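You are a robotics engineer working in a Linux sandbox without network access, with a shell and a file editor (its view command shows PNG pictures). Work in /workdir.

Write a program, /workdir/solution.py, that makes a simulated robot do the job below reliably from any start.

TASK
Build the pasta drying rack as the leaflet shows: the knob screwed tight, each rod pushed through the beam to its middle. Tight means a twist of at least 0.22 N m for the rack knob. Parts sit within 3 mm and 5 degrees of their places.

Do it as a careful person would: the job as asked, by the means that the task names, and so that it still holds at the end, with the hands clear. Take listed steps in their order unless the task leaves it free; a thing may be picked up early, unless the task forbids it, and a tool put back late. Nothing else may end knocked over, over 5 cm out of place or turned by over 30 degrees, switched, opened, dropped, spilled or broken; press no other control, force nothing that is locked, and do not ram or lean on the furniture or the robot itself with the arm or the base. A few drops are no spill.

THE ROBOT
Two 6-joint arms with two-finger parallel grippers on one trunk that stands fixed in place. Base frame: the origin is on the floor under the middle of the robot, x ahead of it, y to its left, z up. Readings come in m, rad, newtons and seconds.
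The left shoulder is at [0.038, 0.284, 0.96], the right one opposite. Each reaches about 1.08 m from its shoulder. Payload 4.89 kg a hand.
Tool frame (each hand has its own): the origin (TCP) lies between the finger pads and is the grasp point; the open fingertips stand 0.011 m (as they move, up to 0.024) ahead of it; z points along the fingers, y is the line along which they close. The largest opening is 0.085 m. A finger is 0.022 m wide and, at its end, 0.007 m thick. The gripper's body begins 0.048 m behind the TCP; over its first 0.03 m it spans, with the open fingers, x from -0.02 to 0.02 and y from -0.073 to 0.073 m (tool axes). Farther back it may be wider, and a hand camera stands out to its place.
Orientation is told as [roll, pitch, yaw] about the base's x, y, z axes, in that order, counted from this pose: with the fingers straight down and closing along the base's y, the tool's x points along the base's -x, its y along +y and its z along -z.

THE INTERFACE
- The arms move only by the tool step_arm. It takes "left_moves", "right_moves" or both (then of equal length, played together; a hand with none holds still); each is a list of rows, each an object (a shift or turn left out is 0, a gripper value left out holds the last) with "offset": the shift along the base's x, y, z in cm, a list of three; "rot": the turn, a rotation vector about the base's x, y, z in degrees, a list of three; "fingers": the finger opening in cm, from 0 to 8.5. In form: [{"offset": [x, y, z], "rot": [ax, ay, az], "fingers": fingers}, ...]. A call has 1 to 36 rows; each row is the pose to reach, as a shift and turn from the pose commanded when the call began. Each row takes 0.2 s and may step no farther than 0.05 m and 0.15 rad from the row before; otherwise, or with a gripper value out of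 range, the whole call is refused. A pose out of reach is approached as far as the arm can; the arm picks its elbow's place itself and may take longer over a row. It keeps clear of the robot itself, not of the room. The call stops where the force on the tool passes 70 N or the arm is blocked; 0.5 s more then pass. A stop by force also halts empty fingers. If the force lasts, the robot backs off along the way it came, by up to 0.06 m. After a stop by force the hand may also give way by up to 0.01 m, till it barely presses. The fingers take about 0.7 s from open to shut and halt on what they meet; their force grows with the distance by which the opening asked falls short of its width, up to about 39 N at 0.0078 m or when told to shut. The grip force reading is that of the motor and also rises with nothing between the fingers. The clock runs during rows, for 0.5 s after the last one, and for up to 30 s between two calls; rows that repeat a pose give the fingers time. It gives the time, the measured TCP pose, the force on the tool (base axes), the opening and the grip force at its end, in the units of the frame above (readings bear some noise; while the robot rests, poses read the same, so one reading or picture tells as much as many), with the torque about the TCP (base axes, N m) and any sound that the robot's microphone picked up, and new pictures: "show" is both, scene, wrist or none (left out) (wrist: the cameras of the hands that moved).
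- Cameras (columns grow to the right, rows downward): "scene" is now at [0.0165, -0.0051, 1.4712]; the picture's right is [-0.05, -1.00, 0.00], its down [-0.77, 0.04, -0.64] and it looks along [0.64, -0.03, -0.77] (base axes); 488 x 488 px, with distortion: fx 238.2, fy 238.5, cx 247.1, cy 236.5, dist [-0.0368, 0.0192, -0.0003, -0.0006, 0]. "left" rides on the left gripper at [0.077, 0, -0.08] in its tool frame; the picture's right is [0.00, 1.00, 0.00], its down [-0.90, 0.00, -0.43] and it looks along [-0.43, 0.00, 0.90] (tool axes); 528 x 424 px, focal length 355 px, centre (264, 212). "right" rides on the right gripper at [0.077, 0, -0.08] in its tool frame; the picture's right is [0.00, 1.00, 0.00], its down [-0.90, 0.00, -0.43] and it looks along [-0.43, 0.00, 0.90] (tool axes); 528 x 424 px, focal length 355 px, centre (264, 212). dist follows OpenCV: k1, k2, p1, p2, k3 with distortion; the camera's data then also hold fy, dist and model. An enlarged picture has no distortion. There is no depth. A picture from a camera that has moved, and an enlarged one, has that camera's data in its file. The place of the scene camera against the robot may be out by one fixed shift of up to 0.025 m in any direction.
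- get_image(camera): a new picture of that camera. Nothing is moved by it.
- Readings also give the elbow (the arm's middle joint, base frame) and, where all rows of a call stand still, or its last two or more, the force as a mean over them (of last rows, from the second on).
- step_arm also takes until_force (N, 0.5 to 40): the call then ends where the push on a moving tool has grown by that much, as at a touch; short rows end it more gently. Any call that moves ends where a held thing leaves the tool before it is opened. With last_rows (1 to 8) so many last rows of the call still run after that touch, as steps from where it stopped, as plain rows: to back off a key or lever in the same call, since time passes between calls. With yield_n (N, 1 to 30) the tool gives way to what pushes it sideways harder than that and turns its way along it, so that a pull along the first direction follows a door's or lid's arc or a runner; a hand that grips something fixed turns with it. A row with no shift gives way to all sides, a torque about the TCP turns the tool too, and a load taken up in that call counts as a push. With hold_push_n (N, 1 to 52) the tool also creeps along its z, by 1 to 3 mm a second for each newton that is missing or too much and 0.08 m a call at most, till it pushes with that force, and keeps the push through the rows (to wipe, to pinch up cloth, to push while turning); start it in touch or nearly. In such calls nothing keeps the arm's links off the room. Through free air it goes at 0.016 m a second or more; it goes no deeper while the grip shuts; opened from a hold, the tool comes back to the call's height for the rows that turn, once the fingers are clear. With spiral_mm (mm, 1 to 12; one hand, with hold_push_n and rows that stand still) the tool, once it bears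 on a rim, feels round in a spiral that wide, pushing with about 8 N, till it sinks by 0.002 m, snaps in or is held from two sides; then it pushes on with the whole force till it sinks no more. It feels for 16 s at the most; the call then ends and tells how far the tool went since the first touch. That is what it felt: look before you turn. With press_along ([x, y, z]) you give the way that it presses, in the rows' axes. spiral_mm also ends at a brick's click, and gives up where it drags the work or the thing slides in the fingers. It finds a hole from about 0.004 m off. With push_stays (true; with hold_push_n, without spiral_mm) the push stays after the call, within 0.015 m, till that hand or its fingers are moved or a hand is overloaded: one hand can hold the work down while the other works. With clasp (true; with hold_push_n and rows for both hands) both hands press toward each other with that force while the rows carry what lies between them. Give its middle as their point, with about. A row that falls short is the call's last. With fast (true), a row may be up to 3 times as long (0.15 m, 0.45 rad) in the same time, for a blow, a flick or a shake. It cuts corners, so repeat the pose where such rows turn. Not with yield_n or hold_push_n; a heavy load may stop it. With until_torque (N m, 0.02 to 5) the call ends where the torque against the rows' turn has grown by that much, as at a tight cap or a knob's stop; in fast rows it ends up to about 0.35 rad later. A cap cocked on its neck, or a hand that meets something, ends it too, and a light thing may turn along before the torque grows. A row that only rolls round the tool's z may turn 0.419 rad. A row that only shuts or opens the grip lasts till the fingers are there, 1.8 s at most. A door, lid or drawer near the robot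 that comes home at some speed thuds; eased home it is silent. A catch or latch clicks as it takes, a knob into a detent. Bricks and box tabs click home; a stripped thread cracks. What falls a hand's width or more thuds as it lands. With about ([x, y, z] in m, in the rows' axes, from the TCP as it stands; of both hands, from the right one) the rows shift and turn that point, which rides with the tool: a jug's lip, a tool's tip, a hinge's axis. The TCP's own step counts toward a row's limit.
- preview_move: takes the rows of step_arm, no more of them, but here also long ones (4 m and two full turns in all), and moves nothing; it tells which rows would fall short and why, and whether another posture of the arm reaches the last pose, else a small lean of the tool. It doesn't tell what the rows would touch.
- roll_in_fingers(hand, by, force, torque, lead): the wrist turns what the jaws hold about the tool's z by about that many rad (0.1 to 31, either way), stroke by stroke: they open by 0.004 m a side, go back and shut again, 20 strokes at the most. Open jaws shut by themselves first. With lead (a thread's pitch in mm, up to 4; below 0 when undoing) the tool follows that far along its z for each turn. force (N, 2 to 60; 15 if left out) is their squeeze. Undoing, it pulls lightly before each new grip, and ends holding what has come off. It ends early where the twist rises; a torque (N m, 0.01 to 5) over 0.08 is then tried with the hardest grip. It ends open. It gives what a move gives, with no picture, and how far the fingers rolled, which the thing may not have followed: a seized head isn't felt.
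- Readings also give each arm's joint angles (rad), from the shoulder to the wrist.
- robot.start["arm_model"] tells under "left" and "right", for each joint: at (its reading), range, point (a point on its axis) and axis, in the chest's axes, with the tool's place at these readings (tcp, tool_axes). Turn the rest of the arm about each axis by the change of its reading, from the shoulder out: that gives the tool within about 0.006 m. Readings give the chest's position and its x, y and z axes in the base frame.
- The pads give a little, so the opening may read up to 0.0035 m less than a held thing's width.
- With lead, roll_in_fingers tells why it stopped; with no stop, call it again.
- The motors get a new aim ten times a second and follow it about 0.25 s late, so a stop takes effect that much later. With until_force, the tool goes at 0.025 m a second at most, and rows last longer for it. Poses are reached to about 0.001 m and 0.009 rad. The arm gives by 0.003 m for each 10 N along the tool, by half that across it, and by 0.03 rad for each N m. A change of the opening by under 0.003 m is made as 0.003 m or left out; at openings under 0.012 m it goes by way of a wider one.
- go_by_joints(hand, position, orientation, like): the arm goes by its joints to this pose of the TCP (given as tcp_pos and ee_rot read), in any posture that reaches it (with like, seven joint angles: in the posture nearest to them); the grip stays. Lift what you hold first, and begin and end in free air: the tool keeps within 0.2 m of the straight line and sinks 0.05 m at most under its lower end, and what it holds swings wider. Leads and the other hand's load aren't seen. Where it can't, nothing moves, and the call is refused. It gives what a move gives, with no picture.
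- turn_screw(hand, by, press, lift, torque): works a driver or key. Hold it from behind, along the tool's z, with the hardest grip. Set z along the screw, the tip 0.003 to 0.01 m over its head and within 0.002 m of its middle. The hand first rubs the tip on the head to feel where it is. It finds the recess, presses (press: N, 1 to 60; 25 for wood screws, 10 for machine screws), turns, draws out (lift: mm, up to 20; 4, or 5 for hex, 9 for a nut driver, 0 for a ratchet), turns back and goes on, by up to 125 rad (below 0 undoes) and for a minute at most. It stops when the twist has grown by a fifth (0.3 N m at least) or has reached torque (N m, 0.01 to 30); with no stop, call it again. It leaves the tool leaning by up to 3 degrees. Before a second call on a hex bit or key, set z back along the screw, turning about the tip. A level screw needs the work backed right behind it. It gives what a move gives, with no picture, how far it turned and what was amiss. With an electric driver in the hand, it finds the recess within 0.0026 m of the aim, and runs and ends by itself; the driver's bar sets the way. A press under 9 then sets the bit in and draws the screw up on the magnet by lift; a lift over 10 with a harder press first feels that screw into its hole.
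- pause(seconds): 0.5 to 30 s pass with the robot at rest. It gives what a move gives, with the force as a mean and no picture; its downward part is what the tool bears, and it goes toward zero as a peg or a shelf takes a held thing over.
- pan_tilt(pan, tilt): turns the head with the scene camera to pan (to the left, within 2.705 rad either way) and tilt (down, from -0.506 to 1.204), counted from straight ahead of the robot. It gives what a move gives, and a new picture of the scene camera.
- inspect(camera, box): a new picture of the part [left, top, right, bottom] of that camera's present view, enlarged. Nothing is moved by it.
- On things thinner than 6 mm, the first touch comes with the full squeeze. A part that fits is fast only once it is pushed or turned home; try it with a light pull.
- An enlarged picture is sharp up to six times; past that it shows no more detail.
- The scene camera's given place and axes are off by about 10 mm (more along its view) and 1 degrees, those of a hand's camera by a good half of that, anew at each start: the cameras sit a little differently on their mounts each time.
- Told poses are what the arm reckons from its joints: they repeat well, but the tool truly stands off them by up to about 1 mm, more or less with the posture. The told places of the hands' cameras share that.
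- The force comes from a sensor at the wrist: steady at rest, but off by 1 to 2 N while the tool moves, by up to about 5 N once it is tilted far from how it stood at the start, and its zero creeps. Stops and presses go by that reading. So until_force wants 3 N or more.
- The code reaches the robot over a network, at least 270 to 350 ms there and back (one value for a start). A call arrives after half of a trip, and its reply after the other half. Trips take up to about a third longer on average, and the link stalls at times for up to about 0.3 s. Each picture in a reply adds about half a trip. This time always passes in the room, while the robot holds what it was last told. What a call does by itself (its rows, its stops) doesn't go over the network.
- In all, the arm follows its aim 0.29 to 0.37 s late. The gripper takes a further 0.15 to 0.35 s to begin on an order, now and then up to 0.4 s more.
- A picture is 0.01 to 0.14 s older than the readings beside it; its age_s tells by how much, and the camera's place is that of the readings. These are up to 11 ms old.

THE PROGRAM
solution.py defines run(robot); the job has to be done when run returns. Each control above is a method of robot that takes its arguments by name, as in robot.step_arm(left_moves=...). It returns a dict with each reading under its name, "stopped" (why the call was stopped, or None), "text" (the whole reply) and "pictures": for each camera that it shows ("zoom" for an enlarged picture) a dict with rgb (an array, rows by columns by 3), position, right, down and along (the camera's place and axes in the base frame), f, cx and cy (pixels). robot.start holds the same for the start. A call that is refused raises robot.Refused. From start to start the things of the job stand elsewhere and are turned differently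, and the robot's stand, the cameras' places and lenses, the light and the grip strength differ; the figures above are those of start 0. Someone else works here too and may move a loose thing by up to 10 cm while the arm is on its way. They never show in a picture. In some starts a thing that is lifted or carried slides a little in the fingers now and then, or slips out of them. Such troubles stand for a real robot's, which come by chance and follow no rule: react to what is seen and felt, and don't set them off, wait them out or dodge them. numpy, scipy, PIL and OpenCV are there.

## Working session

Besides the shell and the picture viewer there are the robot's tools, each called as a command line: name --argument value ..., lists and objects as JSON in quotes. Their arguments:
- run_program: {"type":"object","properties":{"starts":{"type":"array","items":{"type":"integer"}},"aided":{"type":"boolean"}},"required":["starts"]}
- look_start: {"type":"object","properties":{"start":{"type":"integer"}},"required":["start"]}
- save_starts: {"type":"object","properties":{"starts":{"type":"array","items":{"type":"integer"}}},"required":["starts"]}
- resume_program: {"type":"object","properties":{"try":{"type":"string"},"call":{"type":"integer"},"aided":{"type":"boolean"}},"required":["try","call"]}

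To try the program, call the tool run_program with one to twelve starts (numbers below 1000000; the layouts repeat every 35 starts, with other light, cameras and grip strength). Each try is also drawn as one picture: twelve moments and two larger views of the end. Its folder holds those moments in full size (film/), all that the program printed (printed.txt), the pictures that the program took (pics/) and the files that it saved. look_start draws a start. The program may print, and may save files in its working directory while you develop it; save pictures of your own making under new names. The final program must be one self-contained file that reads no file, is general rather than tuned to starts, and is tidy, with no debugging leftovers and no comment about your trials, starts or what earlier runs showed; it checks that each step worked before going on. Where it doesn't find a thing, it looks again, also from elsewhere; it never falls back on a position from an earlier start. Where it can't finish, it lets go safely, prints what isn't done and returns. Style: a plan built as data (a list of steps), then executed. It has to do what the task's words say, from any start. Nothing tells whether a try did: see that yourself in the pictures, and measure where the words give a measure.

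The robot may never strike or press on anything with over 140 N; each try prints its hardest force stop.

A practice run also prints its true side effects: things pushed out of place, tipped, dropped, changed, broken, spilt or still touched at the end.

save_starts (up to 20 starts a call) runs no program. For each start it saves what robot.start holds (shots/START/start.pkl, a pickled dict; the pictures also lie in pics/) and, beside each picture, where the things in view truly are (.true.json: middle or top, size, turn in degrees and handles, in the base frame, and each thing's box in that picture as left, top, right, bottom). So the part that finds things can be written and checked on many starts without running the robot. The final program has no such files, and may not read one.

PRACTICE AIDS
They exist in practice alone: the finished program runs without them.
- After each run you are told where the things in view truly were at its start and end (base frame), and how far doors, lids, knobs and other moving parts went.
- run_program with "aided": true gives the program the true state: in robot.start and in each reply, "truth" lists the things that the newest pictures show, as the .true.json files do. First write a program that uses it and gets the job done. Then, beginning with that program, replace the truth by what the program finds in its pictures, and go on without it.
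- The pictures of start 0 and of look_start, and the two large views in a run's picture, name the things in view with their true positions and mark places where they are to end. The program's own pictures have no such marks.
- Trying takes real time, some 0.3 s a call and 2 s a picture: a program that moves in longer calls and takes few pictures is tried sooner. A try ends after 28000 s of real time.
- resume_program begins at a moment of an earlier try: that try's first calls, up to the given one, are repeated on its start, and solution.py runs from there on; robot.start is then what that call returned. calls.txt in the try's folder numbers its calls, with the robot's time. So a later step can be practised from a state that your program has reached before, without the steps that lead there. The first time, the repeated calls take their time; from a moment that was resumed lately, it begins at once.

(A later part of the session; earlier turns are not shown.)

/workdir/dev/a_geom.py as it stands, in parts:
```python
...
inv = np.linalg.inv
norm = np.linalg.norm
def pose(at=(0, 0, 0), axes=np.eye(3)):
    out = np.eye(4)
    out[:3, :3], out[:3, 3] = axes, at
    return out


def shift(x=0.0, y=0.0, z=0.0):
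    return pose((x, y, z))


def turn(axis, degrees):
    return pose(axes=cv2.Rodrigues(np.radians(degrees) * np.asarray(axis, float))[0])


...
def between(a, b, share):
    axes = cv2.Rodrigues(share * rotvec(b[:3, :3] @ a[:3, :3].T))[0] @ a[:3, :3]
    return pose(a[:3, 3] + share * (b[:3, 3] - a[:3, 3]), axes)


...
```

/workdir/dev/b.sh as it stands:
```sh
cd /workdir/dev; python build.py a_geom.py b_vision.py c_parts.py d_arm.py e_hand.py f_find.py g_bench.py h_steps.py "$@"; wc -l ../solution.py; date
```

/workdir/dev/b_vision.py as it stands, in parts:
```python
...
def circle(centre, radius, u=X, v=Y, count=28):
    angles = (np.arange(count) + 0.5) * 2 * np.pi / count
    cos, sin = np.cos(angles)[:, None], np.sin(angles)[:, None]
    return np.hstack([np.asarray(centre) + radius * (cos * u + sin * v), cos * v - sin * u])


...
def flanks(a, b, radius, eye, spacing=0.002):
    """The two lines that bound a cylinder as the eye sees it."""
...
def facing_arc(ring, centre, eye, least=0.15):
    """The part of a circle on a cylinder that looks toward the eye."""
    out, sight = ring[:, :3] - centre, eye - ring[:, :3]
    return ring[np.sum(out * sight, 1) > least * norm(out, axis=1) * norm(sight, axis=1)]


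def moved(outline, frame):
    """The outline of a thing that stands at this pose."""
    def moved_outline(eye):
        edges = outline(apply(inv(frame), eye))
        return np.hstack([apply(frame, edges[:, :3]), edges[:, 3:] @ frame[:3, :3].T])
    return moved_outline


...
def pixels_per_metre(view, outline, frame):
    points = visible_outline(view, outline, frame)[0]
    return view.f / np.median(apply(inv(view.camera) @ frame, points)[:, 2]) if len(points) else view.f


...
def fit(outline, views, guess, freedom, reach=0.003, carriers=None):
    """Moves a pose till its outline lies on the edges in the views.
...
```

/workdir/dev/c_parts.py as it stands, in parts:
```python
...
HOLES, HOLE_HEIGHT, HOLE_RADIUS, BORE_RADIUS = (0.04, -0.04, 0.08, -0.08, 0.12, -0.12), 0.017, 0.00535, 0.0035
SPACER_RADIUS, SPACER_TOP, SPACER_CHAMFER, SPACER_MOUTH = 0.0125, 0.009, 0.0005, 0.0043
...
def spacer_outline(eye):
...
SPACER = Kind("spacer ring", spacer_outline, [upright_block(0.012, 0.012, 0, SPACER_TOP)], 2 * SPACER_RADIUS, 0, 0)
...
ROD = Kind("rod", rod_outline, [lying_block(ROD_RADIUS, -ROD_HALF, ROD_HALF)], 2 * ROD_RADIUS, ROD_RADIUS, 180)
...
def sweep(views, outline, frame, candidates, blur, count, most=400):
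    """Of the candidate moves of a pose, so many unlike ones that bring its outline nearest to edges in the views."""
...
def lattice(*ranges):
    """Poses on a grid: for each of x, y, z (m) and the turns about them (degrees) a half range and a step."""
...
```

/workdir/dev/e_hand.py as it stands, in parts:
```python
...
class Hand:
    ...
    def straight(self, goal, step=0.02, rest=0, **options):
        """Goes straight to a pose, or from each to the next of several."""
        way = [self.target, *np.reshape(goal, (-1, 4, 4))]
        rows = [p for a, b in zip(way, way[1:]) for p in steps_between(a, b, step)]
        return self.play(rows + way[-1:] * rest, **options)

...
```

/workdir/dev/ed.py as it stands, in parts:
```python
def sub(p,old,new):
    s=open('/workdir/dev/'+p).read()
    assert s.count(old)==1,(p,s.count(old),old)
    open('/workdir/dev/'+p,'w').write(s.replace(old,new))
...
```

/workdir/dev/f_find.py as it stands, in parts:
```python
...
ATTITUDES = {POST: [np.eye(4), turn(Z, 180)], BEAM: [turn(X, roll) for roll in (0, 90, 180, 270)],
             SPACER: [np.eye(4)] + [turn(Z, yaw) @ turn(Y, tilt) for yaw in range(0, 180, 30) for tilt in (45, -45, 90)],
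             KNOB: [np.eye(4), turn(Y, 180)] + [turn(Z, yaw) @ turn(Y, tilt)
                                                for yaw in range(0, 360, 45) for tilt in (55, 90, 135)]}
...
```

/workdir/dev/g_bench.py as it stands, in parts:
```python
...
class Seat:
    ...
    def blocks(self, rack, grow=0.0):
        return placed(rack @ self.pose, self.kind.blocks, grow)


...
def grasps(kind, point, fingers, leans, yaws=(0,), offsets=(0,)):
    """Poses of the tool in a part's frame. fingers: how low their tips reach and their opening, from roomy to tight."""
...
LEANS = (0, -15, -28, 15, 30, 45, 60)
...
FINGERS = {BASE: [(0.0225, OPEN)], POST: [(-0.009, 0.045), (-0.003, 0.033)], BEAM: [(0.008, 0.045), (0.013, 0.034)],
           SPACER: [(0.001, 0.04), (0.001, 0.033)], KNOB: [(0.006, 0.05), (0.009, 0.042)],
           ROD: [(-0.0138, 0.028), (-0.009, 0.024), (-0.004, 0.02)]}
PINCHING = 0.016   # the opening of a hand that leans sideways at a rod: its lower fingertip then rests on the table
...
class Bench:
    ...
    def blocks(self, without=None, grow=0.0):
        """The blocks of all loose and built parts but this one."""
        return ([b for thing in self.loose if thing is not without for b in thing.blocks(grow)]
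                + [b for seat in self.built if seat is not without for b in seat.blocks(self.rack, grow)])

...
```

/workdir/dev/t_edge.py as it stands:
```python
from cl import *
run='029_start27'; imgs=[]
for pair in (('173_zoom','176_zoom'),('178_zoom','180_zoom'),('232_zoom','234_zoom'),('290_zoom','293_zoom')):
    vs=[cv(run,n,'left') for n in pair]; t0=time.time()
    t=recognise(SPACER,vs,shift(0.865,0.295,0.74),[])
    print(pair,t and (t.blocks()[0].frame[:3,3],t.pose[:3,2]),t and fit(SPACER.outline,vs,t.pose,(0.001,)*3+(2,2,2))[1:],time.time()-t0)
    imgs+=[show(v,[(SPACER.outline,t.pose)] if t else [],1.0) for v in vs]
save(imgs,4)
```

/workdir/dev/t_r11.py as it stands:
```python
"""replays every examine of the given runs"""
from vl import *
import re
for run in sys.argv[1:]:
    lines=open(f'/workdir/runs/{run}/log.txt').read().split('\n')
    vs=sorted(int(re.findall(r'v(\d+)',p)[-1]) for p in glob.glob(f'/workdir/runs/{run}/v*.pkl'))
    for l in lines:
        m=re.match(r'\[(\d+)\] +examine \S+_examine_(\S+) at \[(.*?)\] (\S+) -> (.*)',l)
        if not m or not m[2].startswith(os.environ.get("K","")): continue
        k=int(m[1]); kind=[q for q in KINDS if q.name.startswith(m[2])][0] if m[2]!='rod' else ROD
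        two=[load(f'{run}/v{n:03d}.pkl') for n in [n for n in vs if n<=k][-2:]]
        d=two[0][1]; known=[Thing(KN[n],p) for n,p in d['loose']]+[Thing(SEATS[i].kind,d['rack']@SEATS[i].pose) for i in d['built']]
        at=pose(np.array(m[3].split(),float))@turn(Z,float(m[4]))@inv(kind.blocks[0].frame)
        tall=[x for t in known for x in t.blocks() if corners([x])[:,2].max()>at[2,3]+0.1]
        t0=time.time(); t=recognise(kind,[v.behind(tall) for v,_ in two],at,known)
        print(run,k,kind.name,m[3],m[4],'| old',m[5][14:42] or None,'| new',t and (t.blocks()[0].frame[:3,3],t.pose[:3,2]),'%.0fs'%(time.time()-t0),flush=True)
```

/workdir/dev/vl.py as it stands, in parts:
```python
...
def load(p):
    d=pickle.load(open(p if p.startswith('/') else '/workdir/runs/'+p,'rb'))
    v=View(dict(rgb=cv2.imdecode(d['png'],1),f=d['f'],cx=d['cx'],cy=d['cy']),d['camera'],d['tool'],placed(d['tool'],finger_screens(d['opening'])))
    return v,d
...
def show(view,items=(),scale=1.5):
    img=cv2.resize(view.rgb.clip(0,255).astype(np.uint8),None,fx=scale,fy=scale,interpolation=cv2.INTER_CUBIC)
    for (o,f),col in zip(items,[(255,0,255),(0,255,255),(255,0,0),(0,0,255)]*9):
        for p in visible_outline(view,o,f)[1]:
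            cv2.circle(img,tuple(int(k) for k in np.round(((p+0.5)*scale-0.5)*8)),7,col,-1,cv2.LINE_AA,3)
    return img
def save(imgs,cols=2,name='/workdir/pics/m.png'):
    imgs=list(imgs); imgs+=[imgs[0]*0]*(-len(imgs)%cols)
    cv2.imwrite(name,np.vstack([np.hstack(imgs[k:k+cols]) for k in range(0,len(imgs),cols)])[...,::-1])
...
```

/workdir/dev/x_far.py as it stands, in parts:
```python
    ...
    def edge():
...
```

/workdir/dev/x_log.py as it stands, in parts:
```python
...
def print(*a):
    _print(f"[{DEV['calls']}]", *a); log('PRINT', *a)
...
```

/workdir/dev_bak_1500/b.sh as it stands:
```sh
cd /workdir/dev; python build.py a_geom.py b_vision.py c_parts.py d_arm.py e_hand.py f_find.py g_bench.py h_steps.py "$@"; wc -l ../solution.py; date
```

```bash
cd /workdir/dev; sh b.sh >/dev/null; diff /workdir/sol_clean_1505.py /workdir/solution.py; cat ed.py; grep -n "examine" /workdir/runs/030_start1/log.txt | head -20
```

```text
346a347,349
>     steepness = eye[2] / norm(eye)
>     if steepness < 0:
>         return moved(spacer_outline, shift(z=SPACER_TOP) @ turn(X, 180))(eye)
349c352
<     if eye[2] > 0.7 * norm(eye):   # from above, the chamfers don't stand out from the face
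---
>     if steepness > 0.7:   # from above, the chamfers don't stand out from the face
351,352c354,359
<     return np.vstack(out + [facing_arc(rim, SPACER_TOP * Z, eye, 0.25), circle(SPACER_TOP * Z, SPACER_MOUTH),
<                             circle(SPACER_TOP * Z, SPACER_RADIUS - SPACER_CHAMFER, count=48)])
---
>     near_rim = [facing_arc(rim, SPACER_TOP * Z, eye, 0.25)]
>     face = [circle(SPACER_TOP * Z, SPACER_MOUTH), circle(SPACER_TOP * Z, SPACER_RADIUS - SPACER_CHAMFER, count=48)]
>     if steepness > 0.55:
>         return np.vstack(out + near_rim + face)
>     out.append(flanks(0 * Z, SPACER_TOP * Z, SPACER_RADIUS, eye, 0.001))
>     return np.vstack(out + (face if steepness > 0.2 else near_rim))
1067a1075
>              SPACER: [np.eye(4)] + [turn(Z, yaw) @ turn(Y, tilt) for yaw in range(0, 180, 30) for tilt in (45, -45, 90)],
1168a1177,1182
> def all_round(kind, height, beyond):
>     """Grasps on a round part from all sides, with the fingertips so far beyond this height on its axis."""
>     return [Grasp(hand_pose(height * Z, 0, lean) @ shift(z=beyond - fingertip(kind.width)), kind.width + 0.012, 0)
>             for lean in range(-180, 180, 15)]
> 
> 
1178c1192
< ROLLS = {ROD: range(-40, 41, 10), POST: (0, 25, -25), BEAM: (0, 18, -18, 28, -28)}
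---
> ROLLS = {ROD: range(-40, 41, 5), POST: (0, 25, -25), BEAM: (0, 18, -18, 28, -28)}
1181a1196
> PINCHING = 0.016   # the opening of a hand that leans sideways at a rod: its lower fingertip then rests on the table
1187c1202,1203
<             ROD: grasps(ROD, 0 * X, FINGERS[ROD][-1:], LEANS, offsets=(0, 0.05, -0.05, 0.09, -0.09))}
---
>             ROD: grasps(ROD, 0 * X, FINGERS[ROD][-1:] + [(floor, PINCHING) for floor in (-0.002, 0, 0.002)], LEANS,
>                         offsets=(0, 0.05, -0.05, 0.1, -0.1))}
1193,1196c1209,1211
< # A fallen knob is turned about the line on which the fingers close. A fallen beam is taken by its top edges and set
< # down tipped so far that it falls on its next face. STAGES: the tilts at which to set them down, the best first.
< TO_RIGHT = {KNOB: [Grasp(hand_pose(0.0145 * Z, 0, lean) @ shift(z=0.006 - fingertip(KNOB.width)), 0.046, 0)
<                    for lean in range(-180, 180, 15)],
---
> # A fallen knob or spacer is turned about the line on which the fingers close, a fallen beam is taken by its top edges.
> # Spacer and beam may be set down tipped so far that they fall on the next face. STAGES: these tilts, the best first.
> TO_RIGHT = {KNOB: all_round(KNOB, 0.0145, 0.006), SPACER: all_round(SPACER, SPACER_TOP / 2, 0.005) + TO_CARRY[SPACER],
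1202c1217
< STAGES = {KNOB: (0, 90), BEAM: (0, 34, 124, 90, 180)}
---
> STAGES = {KNOB: (0, 90), SPACER: (0, 40, 140), BEAM: (0, 34, 124, 90, 180)}
1213c1228
<         costs.append(abs(roll) / (25 if kind is ROD else 5))
---
>         costs.append(abs(roll) / (25 if kind is ROD else 5) if kind.period else 10 * abs(up @ turns[-1][:3, 1]))
1524a1540,1541
>     if grasp.opening == PINCHING:
>         hand.straight(shift(z=-0.004) @ hand.target, 0.001, rest=1, until_force=3)
def sub(p,old,new):
    s=open('/workdir/dev/'+p).read()
    assert s.count(old)==1,(p,s.count(old),old)
    open('/workdir/dev/'+p,'w').write(s.replace(old,new))
def between(p,a,b,new):
    s=open('/workdir/dev/'+p).read()
    assert s.count(a)==1,(p,s.count(a),a)
    i=s.index(a); j=s.index(b,i+1) if b else len(s)
    open('/workdir/dev/'+p,'w').write(s[:i]+new+s[j:])
76:[62]   examine f062_007_examine_spacer at [ 1.126 -0.138  0.743] 0 -> None
81:[68]   examine f068_008_examine_spacer at [0.74  0.206 0.743] 90 -> None
85:[73]   examine f073_009_examine_spacer at [ 0.888 -0.147  0.743] 0 -> None
88:[77]   examine f077_010_examine_spacer at [ 0.918 -0.147  0.743] 0 -> None
92:[82]   examine f082_011_examine_spacer at [ 0.885 -0.114  0.743] 0 -> None
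97:[88]   examine f088_012_examine_spacer at [ 0.828 -0.222  0.743] 0 -> None
108:[103]   examine f103_013_examine_spacer at [0.746 0.21  0.743] 0 -> None
122:[117]   examine f117_014_examine_spacer at [ 1.134 -0.206  0.743] 0 -> None
126:[122]   examine f122_015_examine_spacer at [ 0.888 -0.147  0.743] 0 -> None
129:[126]   examine f126_016_examine_spacer at [ 0.918 -0.147  0.743] 0 -> None
132:[130]   examine f130_017_examine_spacer at [ 0.828 -0.222  0.743] 0 -> None
137:[136]   examine f136_018_examine_spacer at [ 0.882 -0.114  0.743] 0 -> None
148:[151]   examine f151_019_examine_spacer at [ 0.906 -0.102  0.743] 0 -> None
175:[168]   examine f168_020_examine_spacer at [ 1.126 -0.138  0.743] 0 -> None
179:[173]   examine f173_021_examine_spacer at [ 0.888 -0.147  0.743] 0 -> None
182:[177]   examine f177_022_examine_spacer at [ 0.918 -0.147  0.743] 0 -> None
185:[181]   examine f181_023_examine_spacer at [ 0.828 -0.222  0.743] 0 -> None
190:[187]   examine f187_024_examine_spacer at [ 0.882 -0.114  0.743] 0 -> None
201:[202]   examine f202_025_examine_spacer at [ 0.906 -0.102  0.743] 0 -> None
```

```bash
cd /workdir/dev; export OMP_NUM_THREADS=1 OPENBLAS_NUM_THREADS=1
cat > /tmp/e1.py <<'E'
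import sys; sys.path.insert(0,'/workdir/dev')
from ed import *
sub('g_bench.py',"PINCHING = 0.016   # the opening of a hand that leans sideways at a rod: its lower fingertip then rests on the table\n","")
sub('g_bench.py',"""grasps(ROD, 0 * X, FINGERS[ROD][-1:] + [(floor, PINCHING) for floor in (-0.002, 0, 0.002)], LEANS,
                        offsets=(0, 0.05, -0.05, 0.1, -0.1))}""","grasps(ROD, 0 * X, FINGERS[ROD][-1:], LEANS, offsets=(0, 0.05, -0.05, 0.09, -0.09))}")
sub('h_steps.py',"""    if grasp.opening == PINCHING:
        hand.straight(shift(z=-0.004) @ hand.target, 0.001, rest=1, until_force=3)
""","")
E
python /tmp/e1.py
cat > t_edge2.py <<'E'
from vl import *
import re
run='030_start1'; imgs=[]
vs=sorted(int(re.findall(r'v(\d+)',p)[-1]) for p in glob.glob(f'/workdir/runs/{run}/v*.pkl'))
for k,c in ((68,(0.74,0.206)),(103,(0.746,0.21))):
    two=[load(f'{run}/v{n:03d}.pkl')[0] for n in [n for n in vs if n<=k][-2:]]
    at=shift(*c,0.743); kind=SPACER
    moves=shift(z=0.02)@lattice((0.021,0.003),(0.021,0.003),(0.024,0.004))
    blur=np.clip(0.001*pixels_per_metre(two[0],kind.outline,at),1.5,8); out=[]
    for a in ATTITUDES[kind]:
        own=a@inv(kind.blocks[0].frame)
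        for s in sweep(two,moved(kind.outline,own),at,moves,blur,2,120):
            f=fit(moved(kind.outline,own),two,s,(0.003,)*3+(12,)*3,0.003); out.append((f.support,f.weakest,f.count,f.pose@own))
    out.sort(key=lambda o:-o[0]-o[1])
    for o in out[:4]: print(k,round(o[0],2),round(o[1],2),o[2],(o[3]@kind.blocks[0].frame)[:3,3],o[3][:3,2])
    imgs+=[show(v,[(kind.outline,out[0][3])],1.3) for v in two]
save(imgs,2)
E
python t_edge2.py
```

```text
68 0.64 0.47 114 [0.744 0.21  0.752] [-0.048  0.997  0.06 ]
68 0.52 0.49 114 [0.745 0.209 0.745] [-0.005  1.     0.015]
68 0.25 0.25 221 [0.744 0.211 0.745] [-0.093 -0.786  0.611]
68 0.26 0.21 171 [0.746 0.21  0.742] [-0.446  0.895  0.003]
103 0.66 0.5 114 [0.744 0.209 0.752] [-0.004  1.    -0.026]
103 0.55 0.49 114 [0.745 0.209 0.749] [-0.003  0.999 -0.039]
103 0.24 0.24 222 [0.746 0.204 0.74 ] [0.057 0.761 0.647]
103 0.23 0.22 223 [0.747 0.21  0.742] [-0.11  -0.783  0.612]
```

View /workdir/pics/m.png

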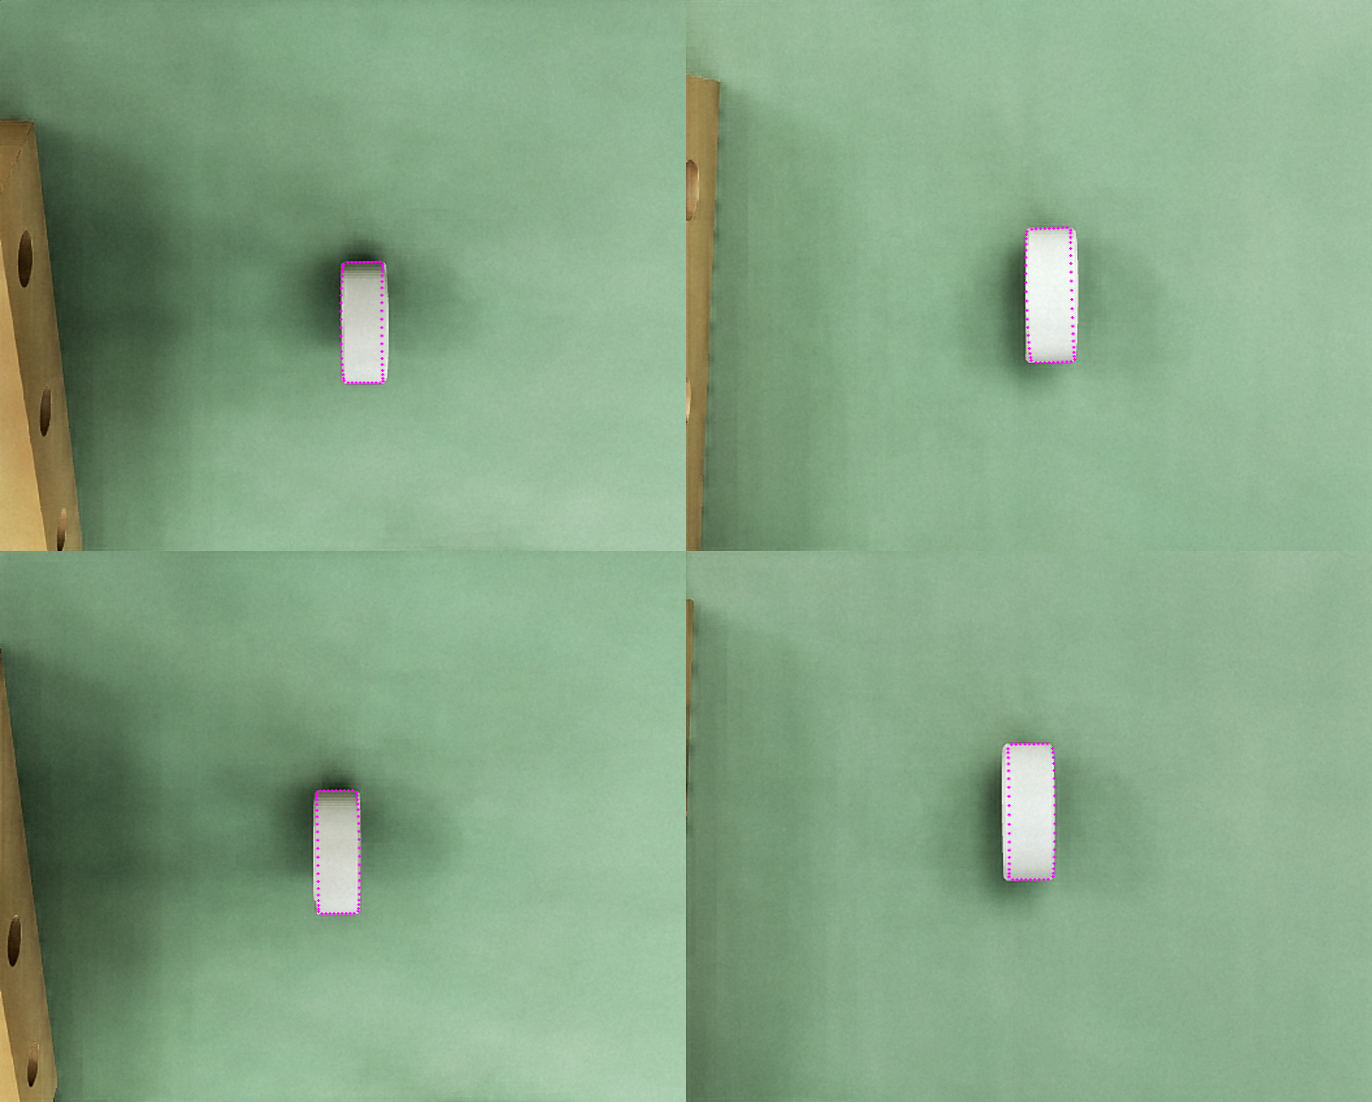

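```bash
cd /workdir/dev; export OMP_NUM_THREADS=1 OPENBLAS_NUM_THREADS=1
grep -n "def facing_arc" -A8 b_vision.py a_geom.py; grep -n "def circle" -A8 b_vision.py a_geom.py
cat > /tmp/e1.py <<'E'
import sys; sys.path.insert(0,'/workdir/dev')
from ed import *
between('c_parts.py','def spacer_outline','def knob_outline','''def spacer_outline(eye):
    steepness = (eye[2] - SPACER_TOP / 2) / norm(eye)
    if steepness < 0:
        return moved(spacer_outline, shift(z=SPACER_TOP) @ turn(X, 180))(eye)
    bottom, rim = (circle(z * Z, SPACER_RADIUS, count=48) for z in (SPACER_CHAMFER, SPACER_TOP - SPACER_CHAMFER))
    back, face = (circle(z * Z, SPACER_RADIUS - SPACER_CHAMFER, count=48) for z in (0, SPACER_TOP))
    mouth, sides = circle(SPACER_TOP * Z, SPACER_MOUTH), flanks(0 * Z, SPACER_TOP * Z, SPACER_RADIUS, eye, 0.001)
    if steepness > 0.68:   # from above, the chamfers don't stand out from the face
        near, out = [bottom], [rim, circle((SPACER_TOP + BORE_RADIUS - SPACER_MOUTH) * Z, BORE_RADIUS)]
    elif steepness > 0.53:
        near, out = [bottom, rim], [mouth, face]
    else:
        near, out = [back], [sides, mouth, face] if steepness > 0.2 else [sides, facing_arc(face, 0 * Z, -eye, 0.25)]
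    return np.vstack(out + [facing_arc(edge, edge[0, 2] * Z, eye, 0.25) for edge in near])


''')
E
python /tmp/e1.py; python t_edge2.py
```

```text
b_vision.py:116:def facing_arc(ring, centre, eye, least=0.15):
b_vision.py-117-    """The part of a circle on a cylinder that looks toward the eye."""
b_vision.py-118-    out, sight = ring[:, :3] - centre, eye - ring[:, :3]
b_vision.py-119-    return ring[np.sum(out * sight, 1) > least * norm(out, axis=1) * norm(sight, axis=1)]
b_vision.py-120-
b_vision.py-121-
b_vision.py-122-def moved(outline, frame):
b_vision.py-123-    """The outline of a thing that stands at this pose."""
b_vision.py-124-    def moved_outline(eye):
b_vision.py:77:def circle(centre, radius, u=X, v=Y, count=28):
b_vision.py-78-    angles = (np.arange(count) + 0.5) * 2 * np.pi / count
b_vision.py-79-    cos, sin = np.cos(angles)[:, None], np.sin(angles)[:, None]
b_vision.py-80-    return np.hstack([np.asarray(centre) + radius * (cos * u + sin * v), cos * v - sin * u])
b_vision.py-81-
b_vision.py-82-
b_vision.py-83-def square(half, z, spacing=0.002):
b_vision.py-84-    corners = [(half, half, z), (-half, half, z), (-half, -half, z), (half, -half, z)]
b_vision.py-85-    return np.vstack([line(corners[k - 1], corners[k], spacing) for k in range(4)])
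68 1.0 1.0 109 [0.744 0.209 0.752] [-0.005  1.    -0.008]
68 0.79 0.74 108 [0.745 0.21  0.747] [-0.035  0.997  0.072]
68 0.83 0.67 108 [0.745 0.21  0.745] [-0.006  1.    -0.026]
68 0.27 0.26 225 [0.744 0.211 0.745] [-0.087 -0.79   0.607]
103 0.98 0.98 110 [0.744 0.209 0.752] [-0.004  1.    -0.028]
103 0.76 0.52 108 [0.744 0.209 0.744] [-0.002  0.999 -0.047]
103 0.25 0.24 224 [0.747 0.21  0.742] [-0.105 -0.782  0.614]
103 0.24 0.24 222 [0.746 0.204 0.74 ] [0.059 0.76  0.648]
```

View /workdir/pics/m.png

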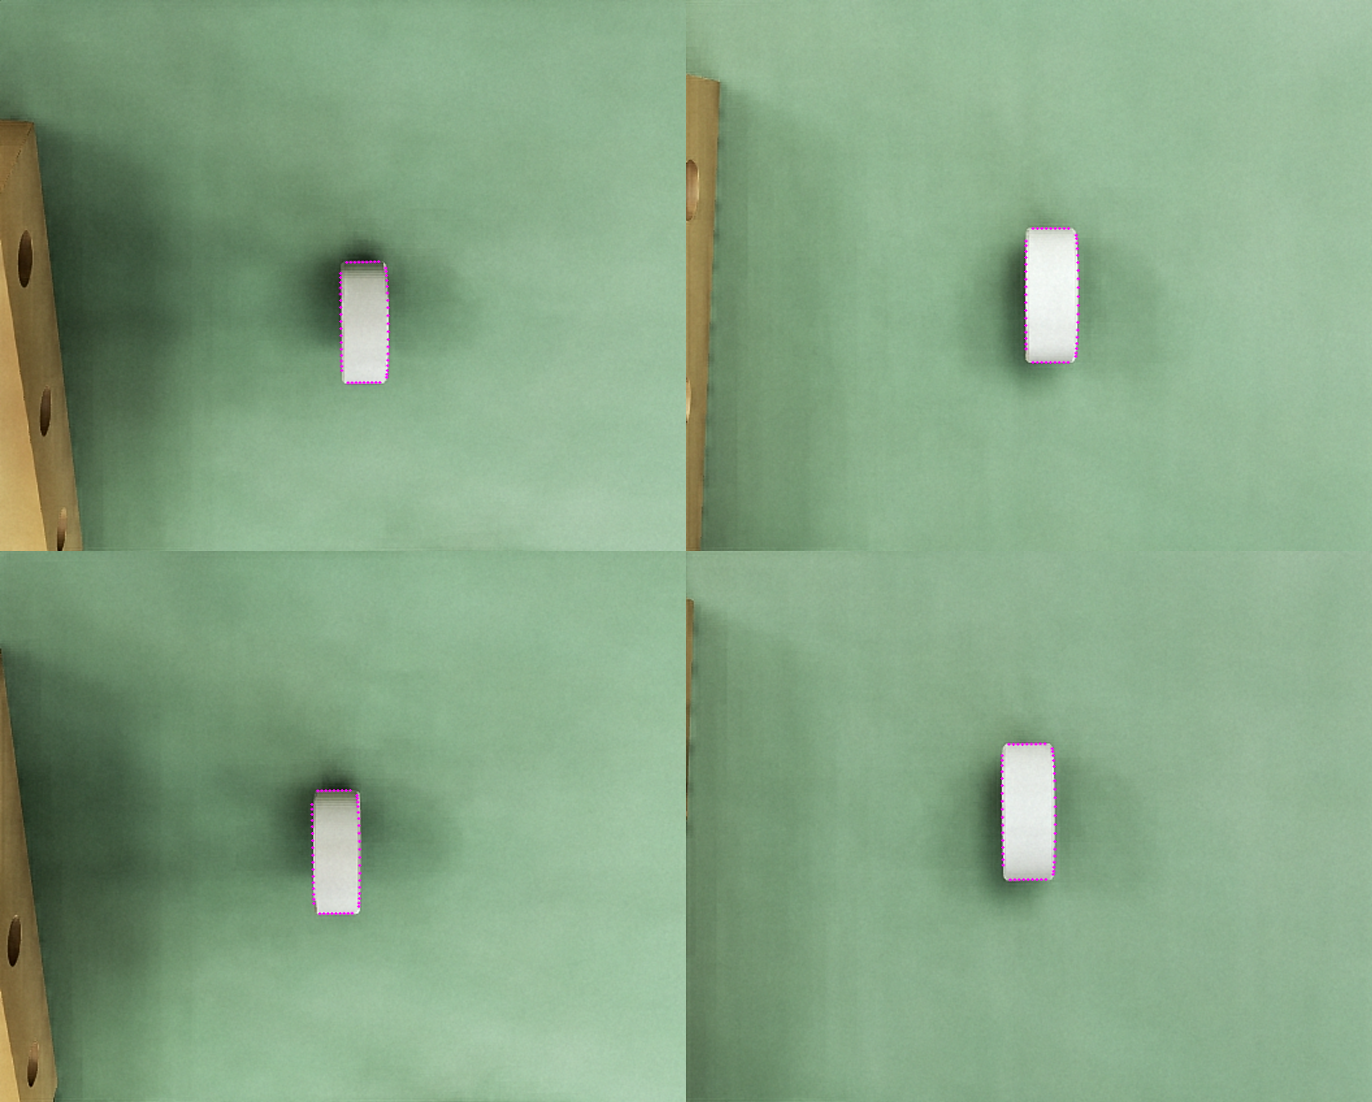

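```bash
cd /workdir/dev; export OMP_NUM_THREADS=1 OPENBLAS_NUM_THREADS=1
cat > /tmp/e1.py <<'E'
import sys; sys.path.insert(0,'/workdir/dev')
from ed import *
between('c_parts.py','def spacer_outline','def knob_outline','''def spacer_outline(eye):
    def near(ring, side=1):
        return facing_arc(ring, ring[0, 2] * Z, side * eye, 0.25)

    if eye[2] < SPACER_TOP / 2:
        return moved(spacer_outline, shift(z=SPACER_TOP) @ turn(X, 180))(eye)
    bottom, rim = (circle(z * Z, SPACER_RADIUS, count=48) for z in (SPACER_CHAMFER, SPACER_TOP - SPACER_CHAMFER))
    back, face = (circle(z * Z, SPACER_RADIUS - SPACER_CHAMFER, count=48) for z in (0, SPACER_TOP))
    mouth, steepness = circle(SPACER_TOP * Z, SPACER_MOUTH), eye[2] / norm(eye)
    if steepness > 0.7:   # from above, the chamfers don't stand out from the face
        return np.vstack([near(bottom), rim, circle((SPACER_TOP + BORE_RADIUS - SPACER_MOUTH) * Z, BORE_RADIUS)])
    if steepness > 0.55:
        return np.vstack([near(bottom), near(rim), mouth, face])
    top = [mouth, face] if steepness > 0.22 else [near(face, 1 if eye[2] < SPACER_TOP else -1)]
    return np.vstack([near(back), flanks(0 * Z, SPACER_TOP * Z, SPACER_RADIUS, eye, 0.001), *top])


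''')
E
python /tmp/e1.py; python t_edge2.py; python t_edge.py; for r in 030_start1 030_start4 030_start6 030_start7; do K=spacer python t_r11.py $r > /tmp/o_$r.txt & done; wait; cat /tmp/o_030_*.txt
```

```text
68 0.99 0.98 116 [0.744 0.209 0.752] [-0.004  1.    -0.008]
68 0.79 0.74 112 [0.745 0.21  0.747] [-0.039  0.997  0.071]
68 0.82 0.67 112 [0.745 0.21  0.745] [-0.005  1.    -0.025]
68 0.27 0.26 225 [0.744 0.211 0.745] [-0.087 -0.79   0.607]
103 0.93 0.9 112 [0.744 0.209 0.752] [0.002 1.    0.004]
103 0.64 0.49 112 [0.744 0.209 0.748] [-0.001  1.     0.   ]
103 0.29 0.25 114 [0.749 0.207 0.742] [ 0.274  0.961 -0.036]
103 0.25 0.24 224 [0.747 0.21  0.742] [-0.105 -0.782  0.614]
('173_zoom', '176_zoom') (array([0.859, 0.289, 0.752]), array([ 0.854,  0.521, -0.001])) (np.float32(0.9142949), np.float64(0.9147665652019411), 223) 3.4871153831481934
('178_zoom', '180_zoom') (array([0.859, 0.29 , 0.751]), array([ 0.852,  0.523, -0.003])) (np.float32(0.9329132), np.float64(0.9222611072649394), 223) 3.3972952365875244
('232_zoom', '234_zoom') (array([0.859, 0.29 , 0.752]), array([0.855, 0.519, 0.   ])) (np.float32(0.8978394), np.float64(0.8606741345634927), 225) 3.2142720222473145
('290_zoom', '293_zoom') (array([0.859, 0.289, 0.751]), array([ 0.854,  0.52 , -0.001])) (np.float32(0.9244859), np.float64(0.9179857401673797), 223) 3.425865888595581
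030_start1 62 spacer ring  1.126 -0.138  0.743 0 | old None | new None 7s
030_start1 68 spacer ring 0.74  0.206 0.743 90 | old None | new (array([0.744, 0.209, 0.752]), array([-0.004,  1.   , -0.008])) 7s
030_start1 73 spacer ring  0.888 -0.147  0.743 0 | old None | new None 5s
030_start1 77 spacer ring  0.918 -0.147  0.743 0 | old None | new None 3s
030_start1 82 spacer ring  0.885 -0.114  0.743 0 | old None | new None 3s
030_start1 88 spacer ring  0.828 -0.222  0.743 0 | old None | new None 3s
030_start1 103 spacer ring 0.746 0.21  0.743 0 | old None | new (array([0.744, 0.209, 0.752]), array([0.002, 1.   , 0.004])) 3s
030_start1 117 spacer ring  1.134 -0.206  0.743 0 | old None | new None 3s
030_start1 122 spacer ring  0.888 -0.147  0.743 0 | old None | new None 3s
030_start1 126 spacer ring  0.918 -0.147  0.743 0 | old None | new None 3s
030_start1 130 spacer ring  0.828 -0.222  0.743 0 | old None | new None 3s
030_start1 136 spacer ring  0.882 -0.114  0.743 0 | old None | new None 3s
030_start1 151 spacer ring  0.906 -0.102  0.743 0 | old None | new None 3s
030_start1 168 spacer ring  1.126 -0.138  0.743 0 | old None | new None 3s
030_start1 173 spacer ring  0.888 -0.147  0.743 0 | old None | new None 3s
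030_start1 177 spacer ring  0.918 -0.147  0.743 0 | old None | new None 3s
030_start1 181 spacer ring  0.828 -0.222  0.743 0 | old None | new None 3s
030_start1 187 spacer ring  0.882 -0.114  0.743 0 | old None | new None 3s
030_start1 202 spacer ring  0.906 -0.102  0.743 0 | old None | new None 3s
030_start4 85 spacer ring 0.743 0.175 0.743 0 | old [0.7412, 0.1774, 0.7528]), ' | new (array([0.742, 0.177, 0.752]), array([ 0.867,  0.499, -0.006])) 7s
030_start4 110 spacer ring 0.734 0.176 0.743 0 | old [0.7348, 0.1755, 0.7441]), ' | new (array([0.735, 0.175, 0.744]), array([0.   , 0.001, 1.   ])) 8s
030_start6 58 spacer ring 0.681 0.36  0.743 0 | old [0.6812, 0.361 , 0.7516]), ' | new (array([0.681, 0.361, 0.752]), array([-0.504,  0.864, -0.002])) 7s
030_start6 107 spacer ring 0.708 0.364 0.743 -60 | old None | new (array([0.709, 0.36 , 0.751]), array([ 0.494, -0.87 , -0.003])) 7s
030_start6 112 spacer ring  0.837 -0.078  0.743 0 | old None | new None 4s
030_start6 116 spacer ring  0.825 -0.063  0.743 0 | old None | new None 3s
030_start6 120 spacer ring  0.837 -0.042  0.743 0 | old None | new None 3s
030_start6 124 spacer ring  0.975 -0.249  0.743 0 | old None | new None 3s
030_start6 138 spacer ring  0.849 -0.084  0.743 0 | old None | new None 3s
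030_start6 142 spacer ring  0.87  -0.072  0.743 0 | old None | new None 3s
030_start6 147 spacer ring 0.861 0.18  0.743 0 | old None | new None 3s
030_start6 159 spacer ring 1.032 0.22  0.743 0 | old None | new None 3s
030_start6 164 spacer ring  0.825 -0.06   0.743 0 | old None | new None 3s
030_start6 168 spacer ring  0.837 -0.078  0.743 0 | old None | new None 3s
030_start6 172 spacer ring  0.837 -0.042  0.743 0 | old None | new None 3s
030_start6 178 spacer ring 0.858 0.18  0.743 0 | old None | new None 3s
030_start6 191 spacer ring  0.849 -0.084  0.743 0 | old None | new None 3s
030_start6 195 spacer ring  0.87  -0.072  0.743 0 | old None | new None 3s
030_start7 56 spacer ring 0.804 0.242 0.743 30 | old [0.7954, 0.2503, 0.7519]), ' | new (array([0.795, 0.25 , 0.753]), array([0.857, 0.516, 0.002])) 7s
030_start7 104 spacer ring 0.768 0.266 0.743 60 | old [0.7676, 0.2706, 0.7523]), ' | new (array([0.767, 0.27 , 0.752]), array([ 0.501,  0.865, -0.002])) 7s
030_start7 129 spacer ring 0.768 0.3   0.743 0 | old [0.7681, 0.2993, 0.7442]), ' | new (array([0.768, 0.299, 0.744]), array([-0.002,  0.   ,  1.   ])) 5s
```

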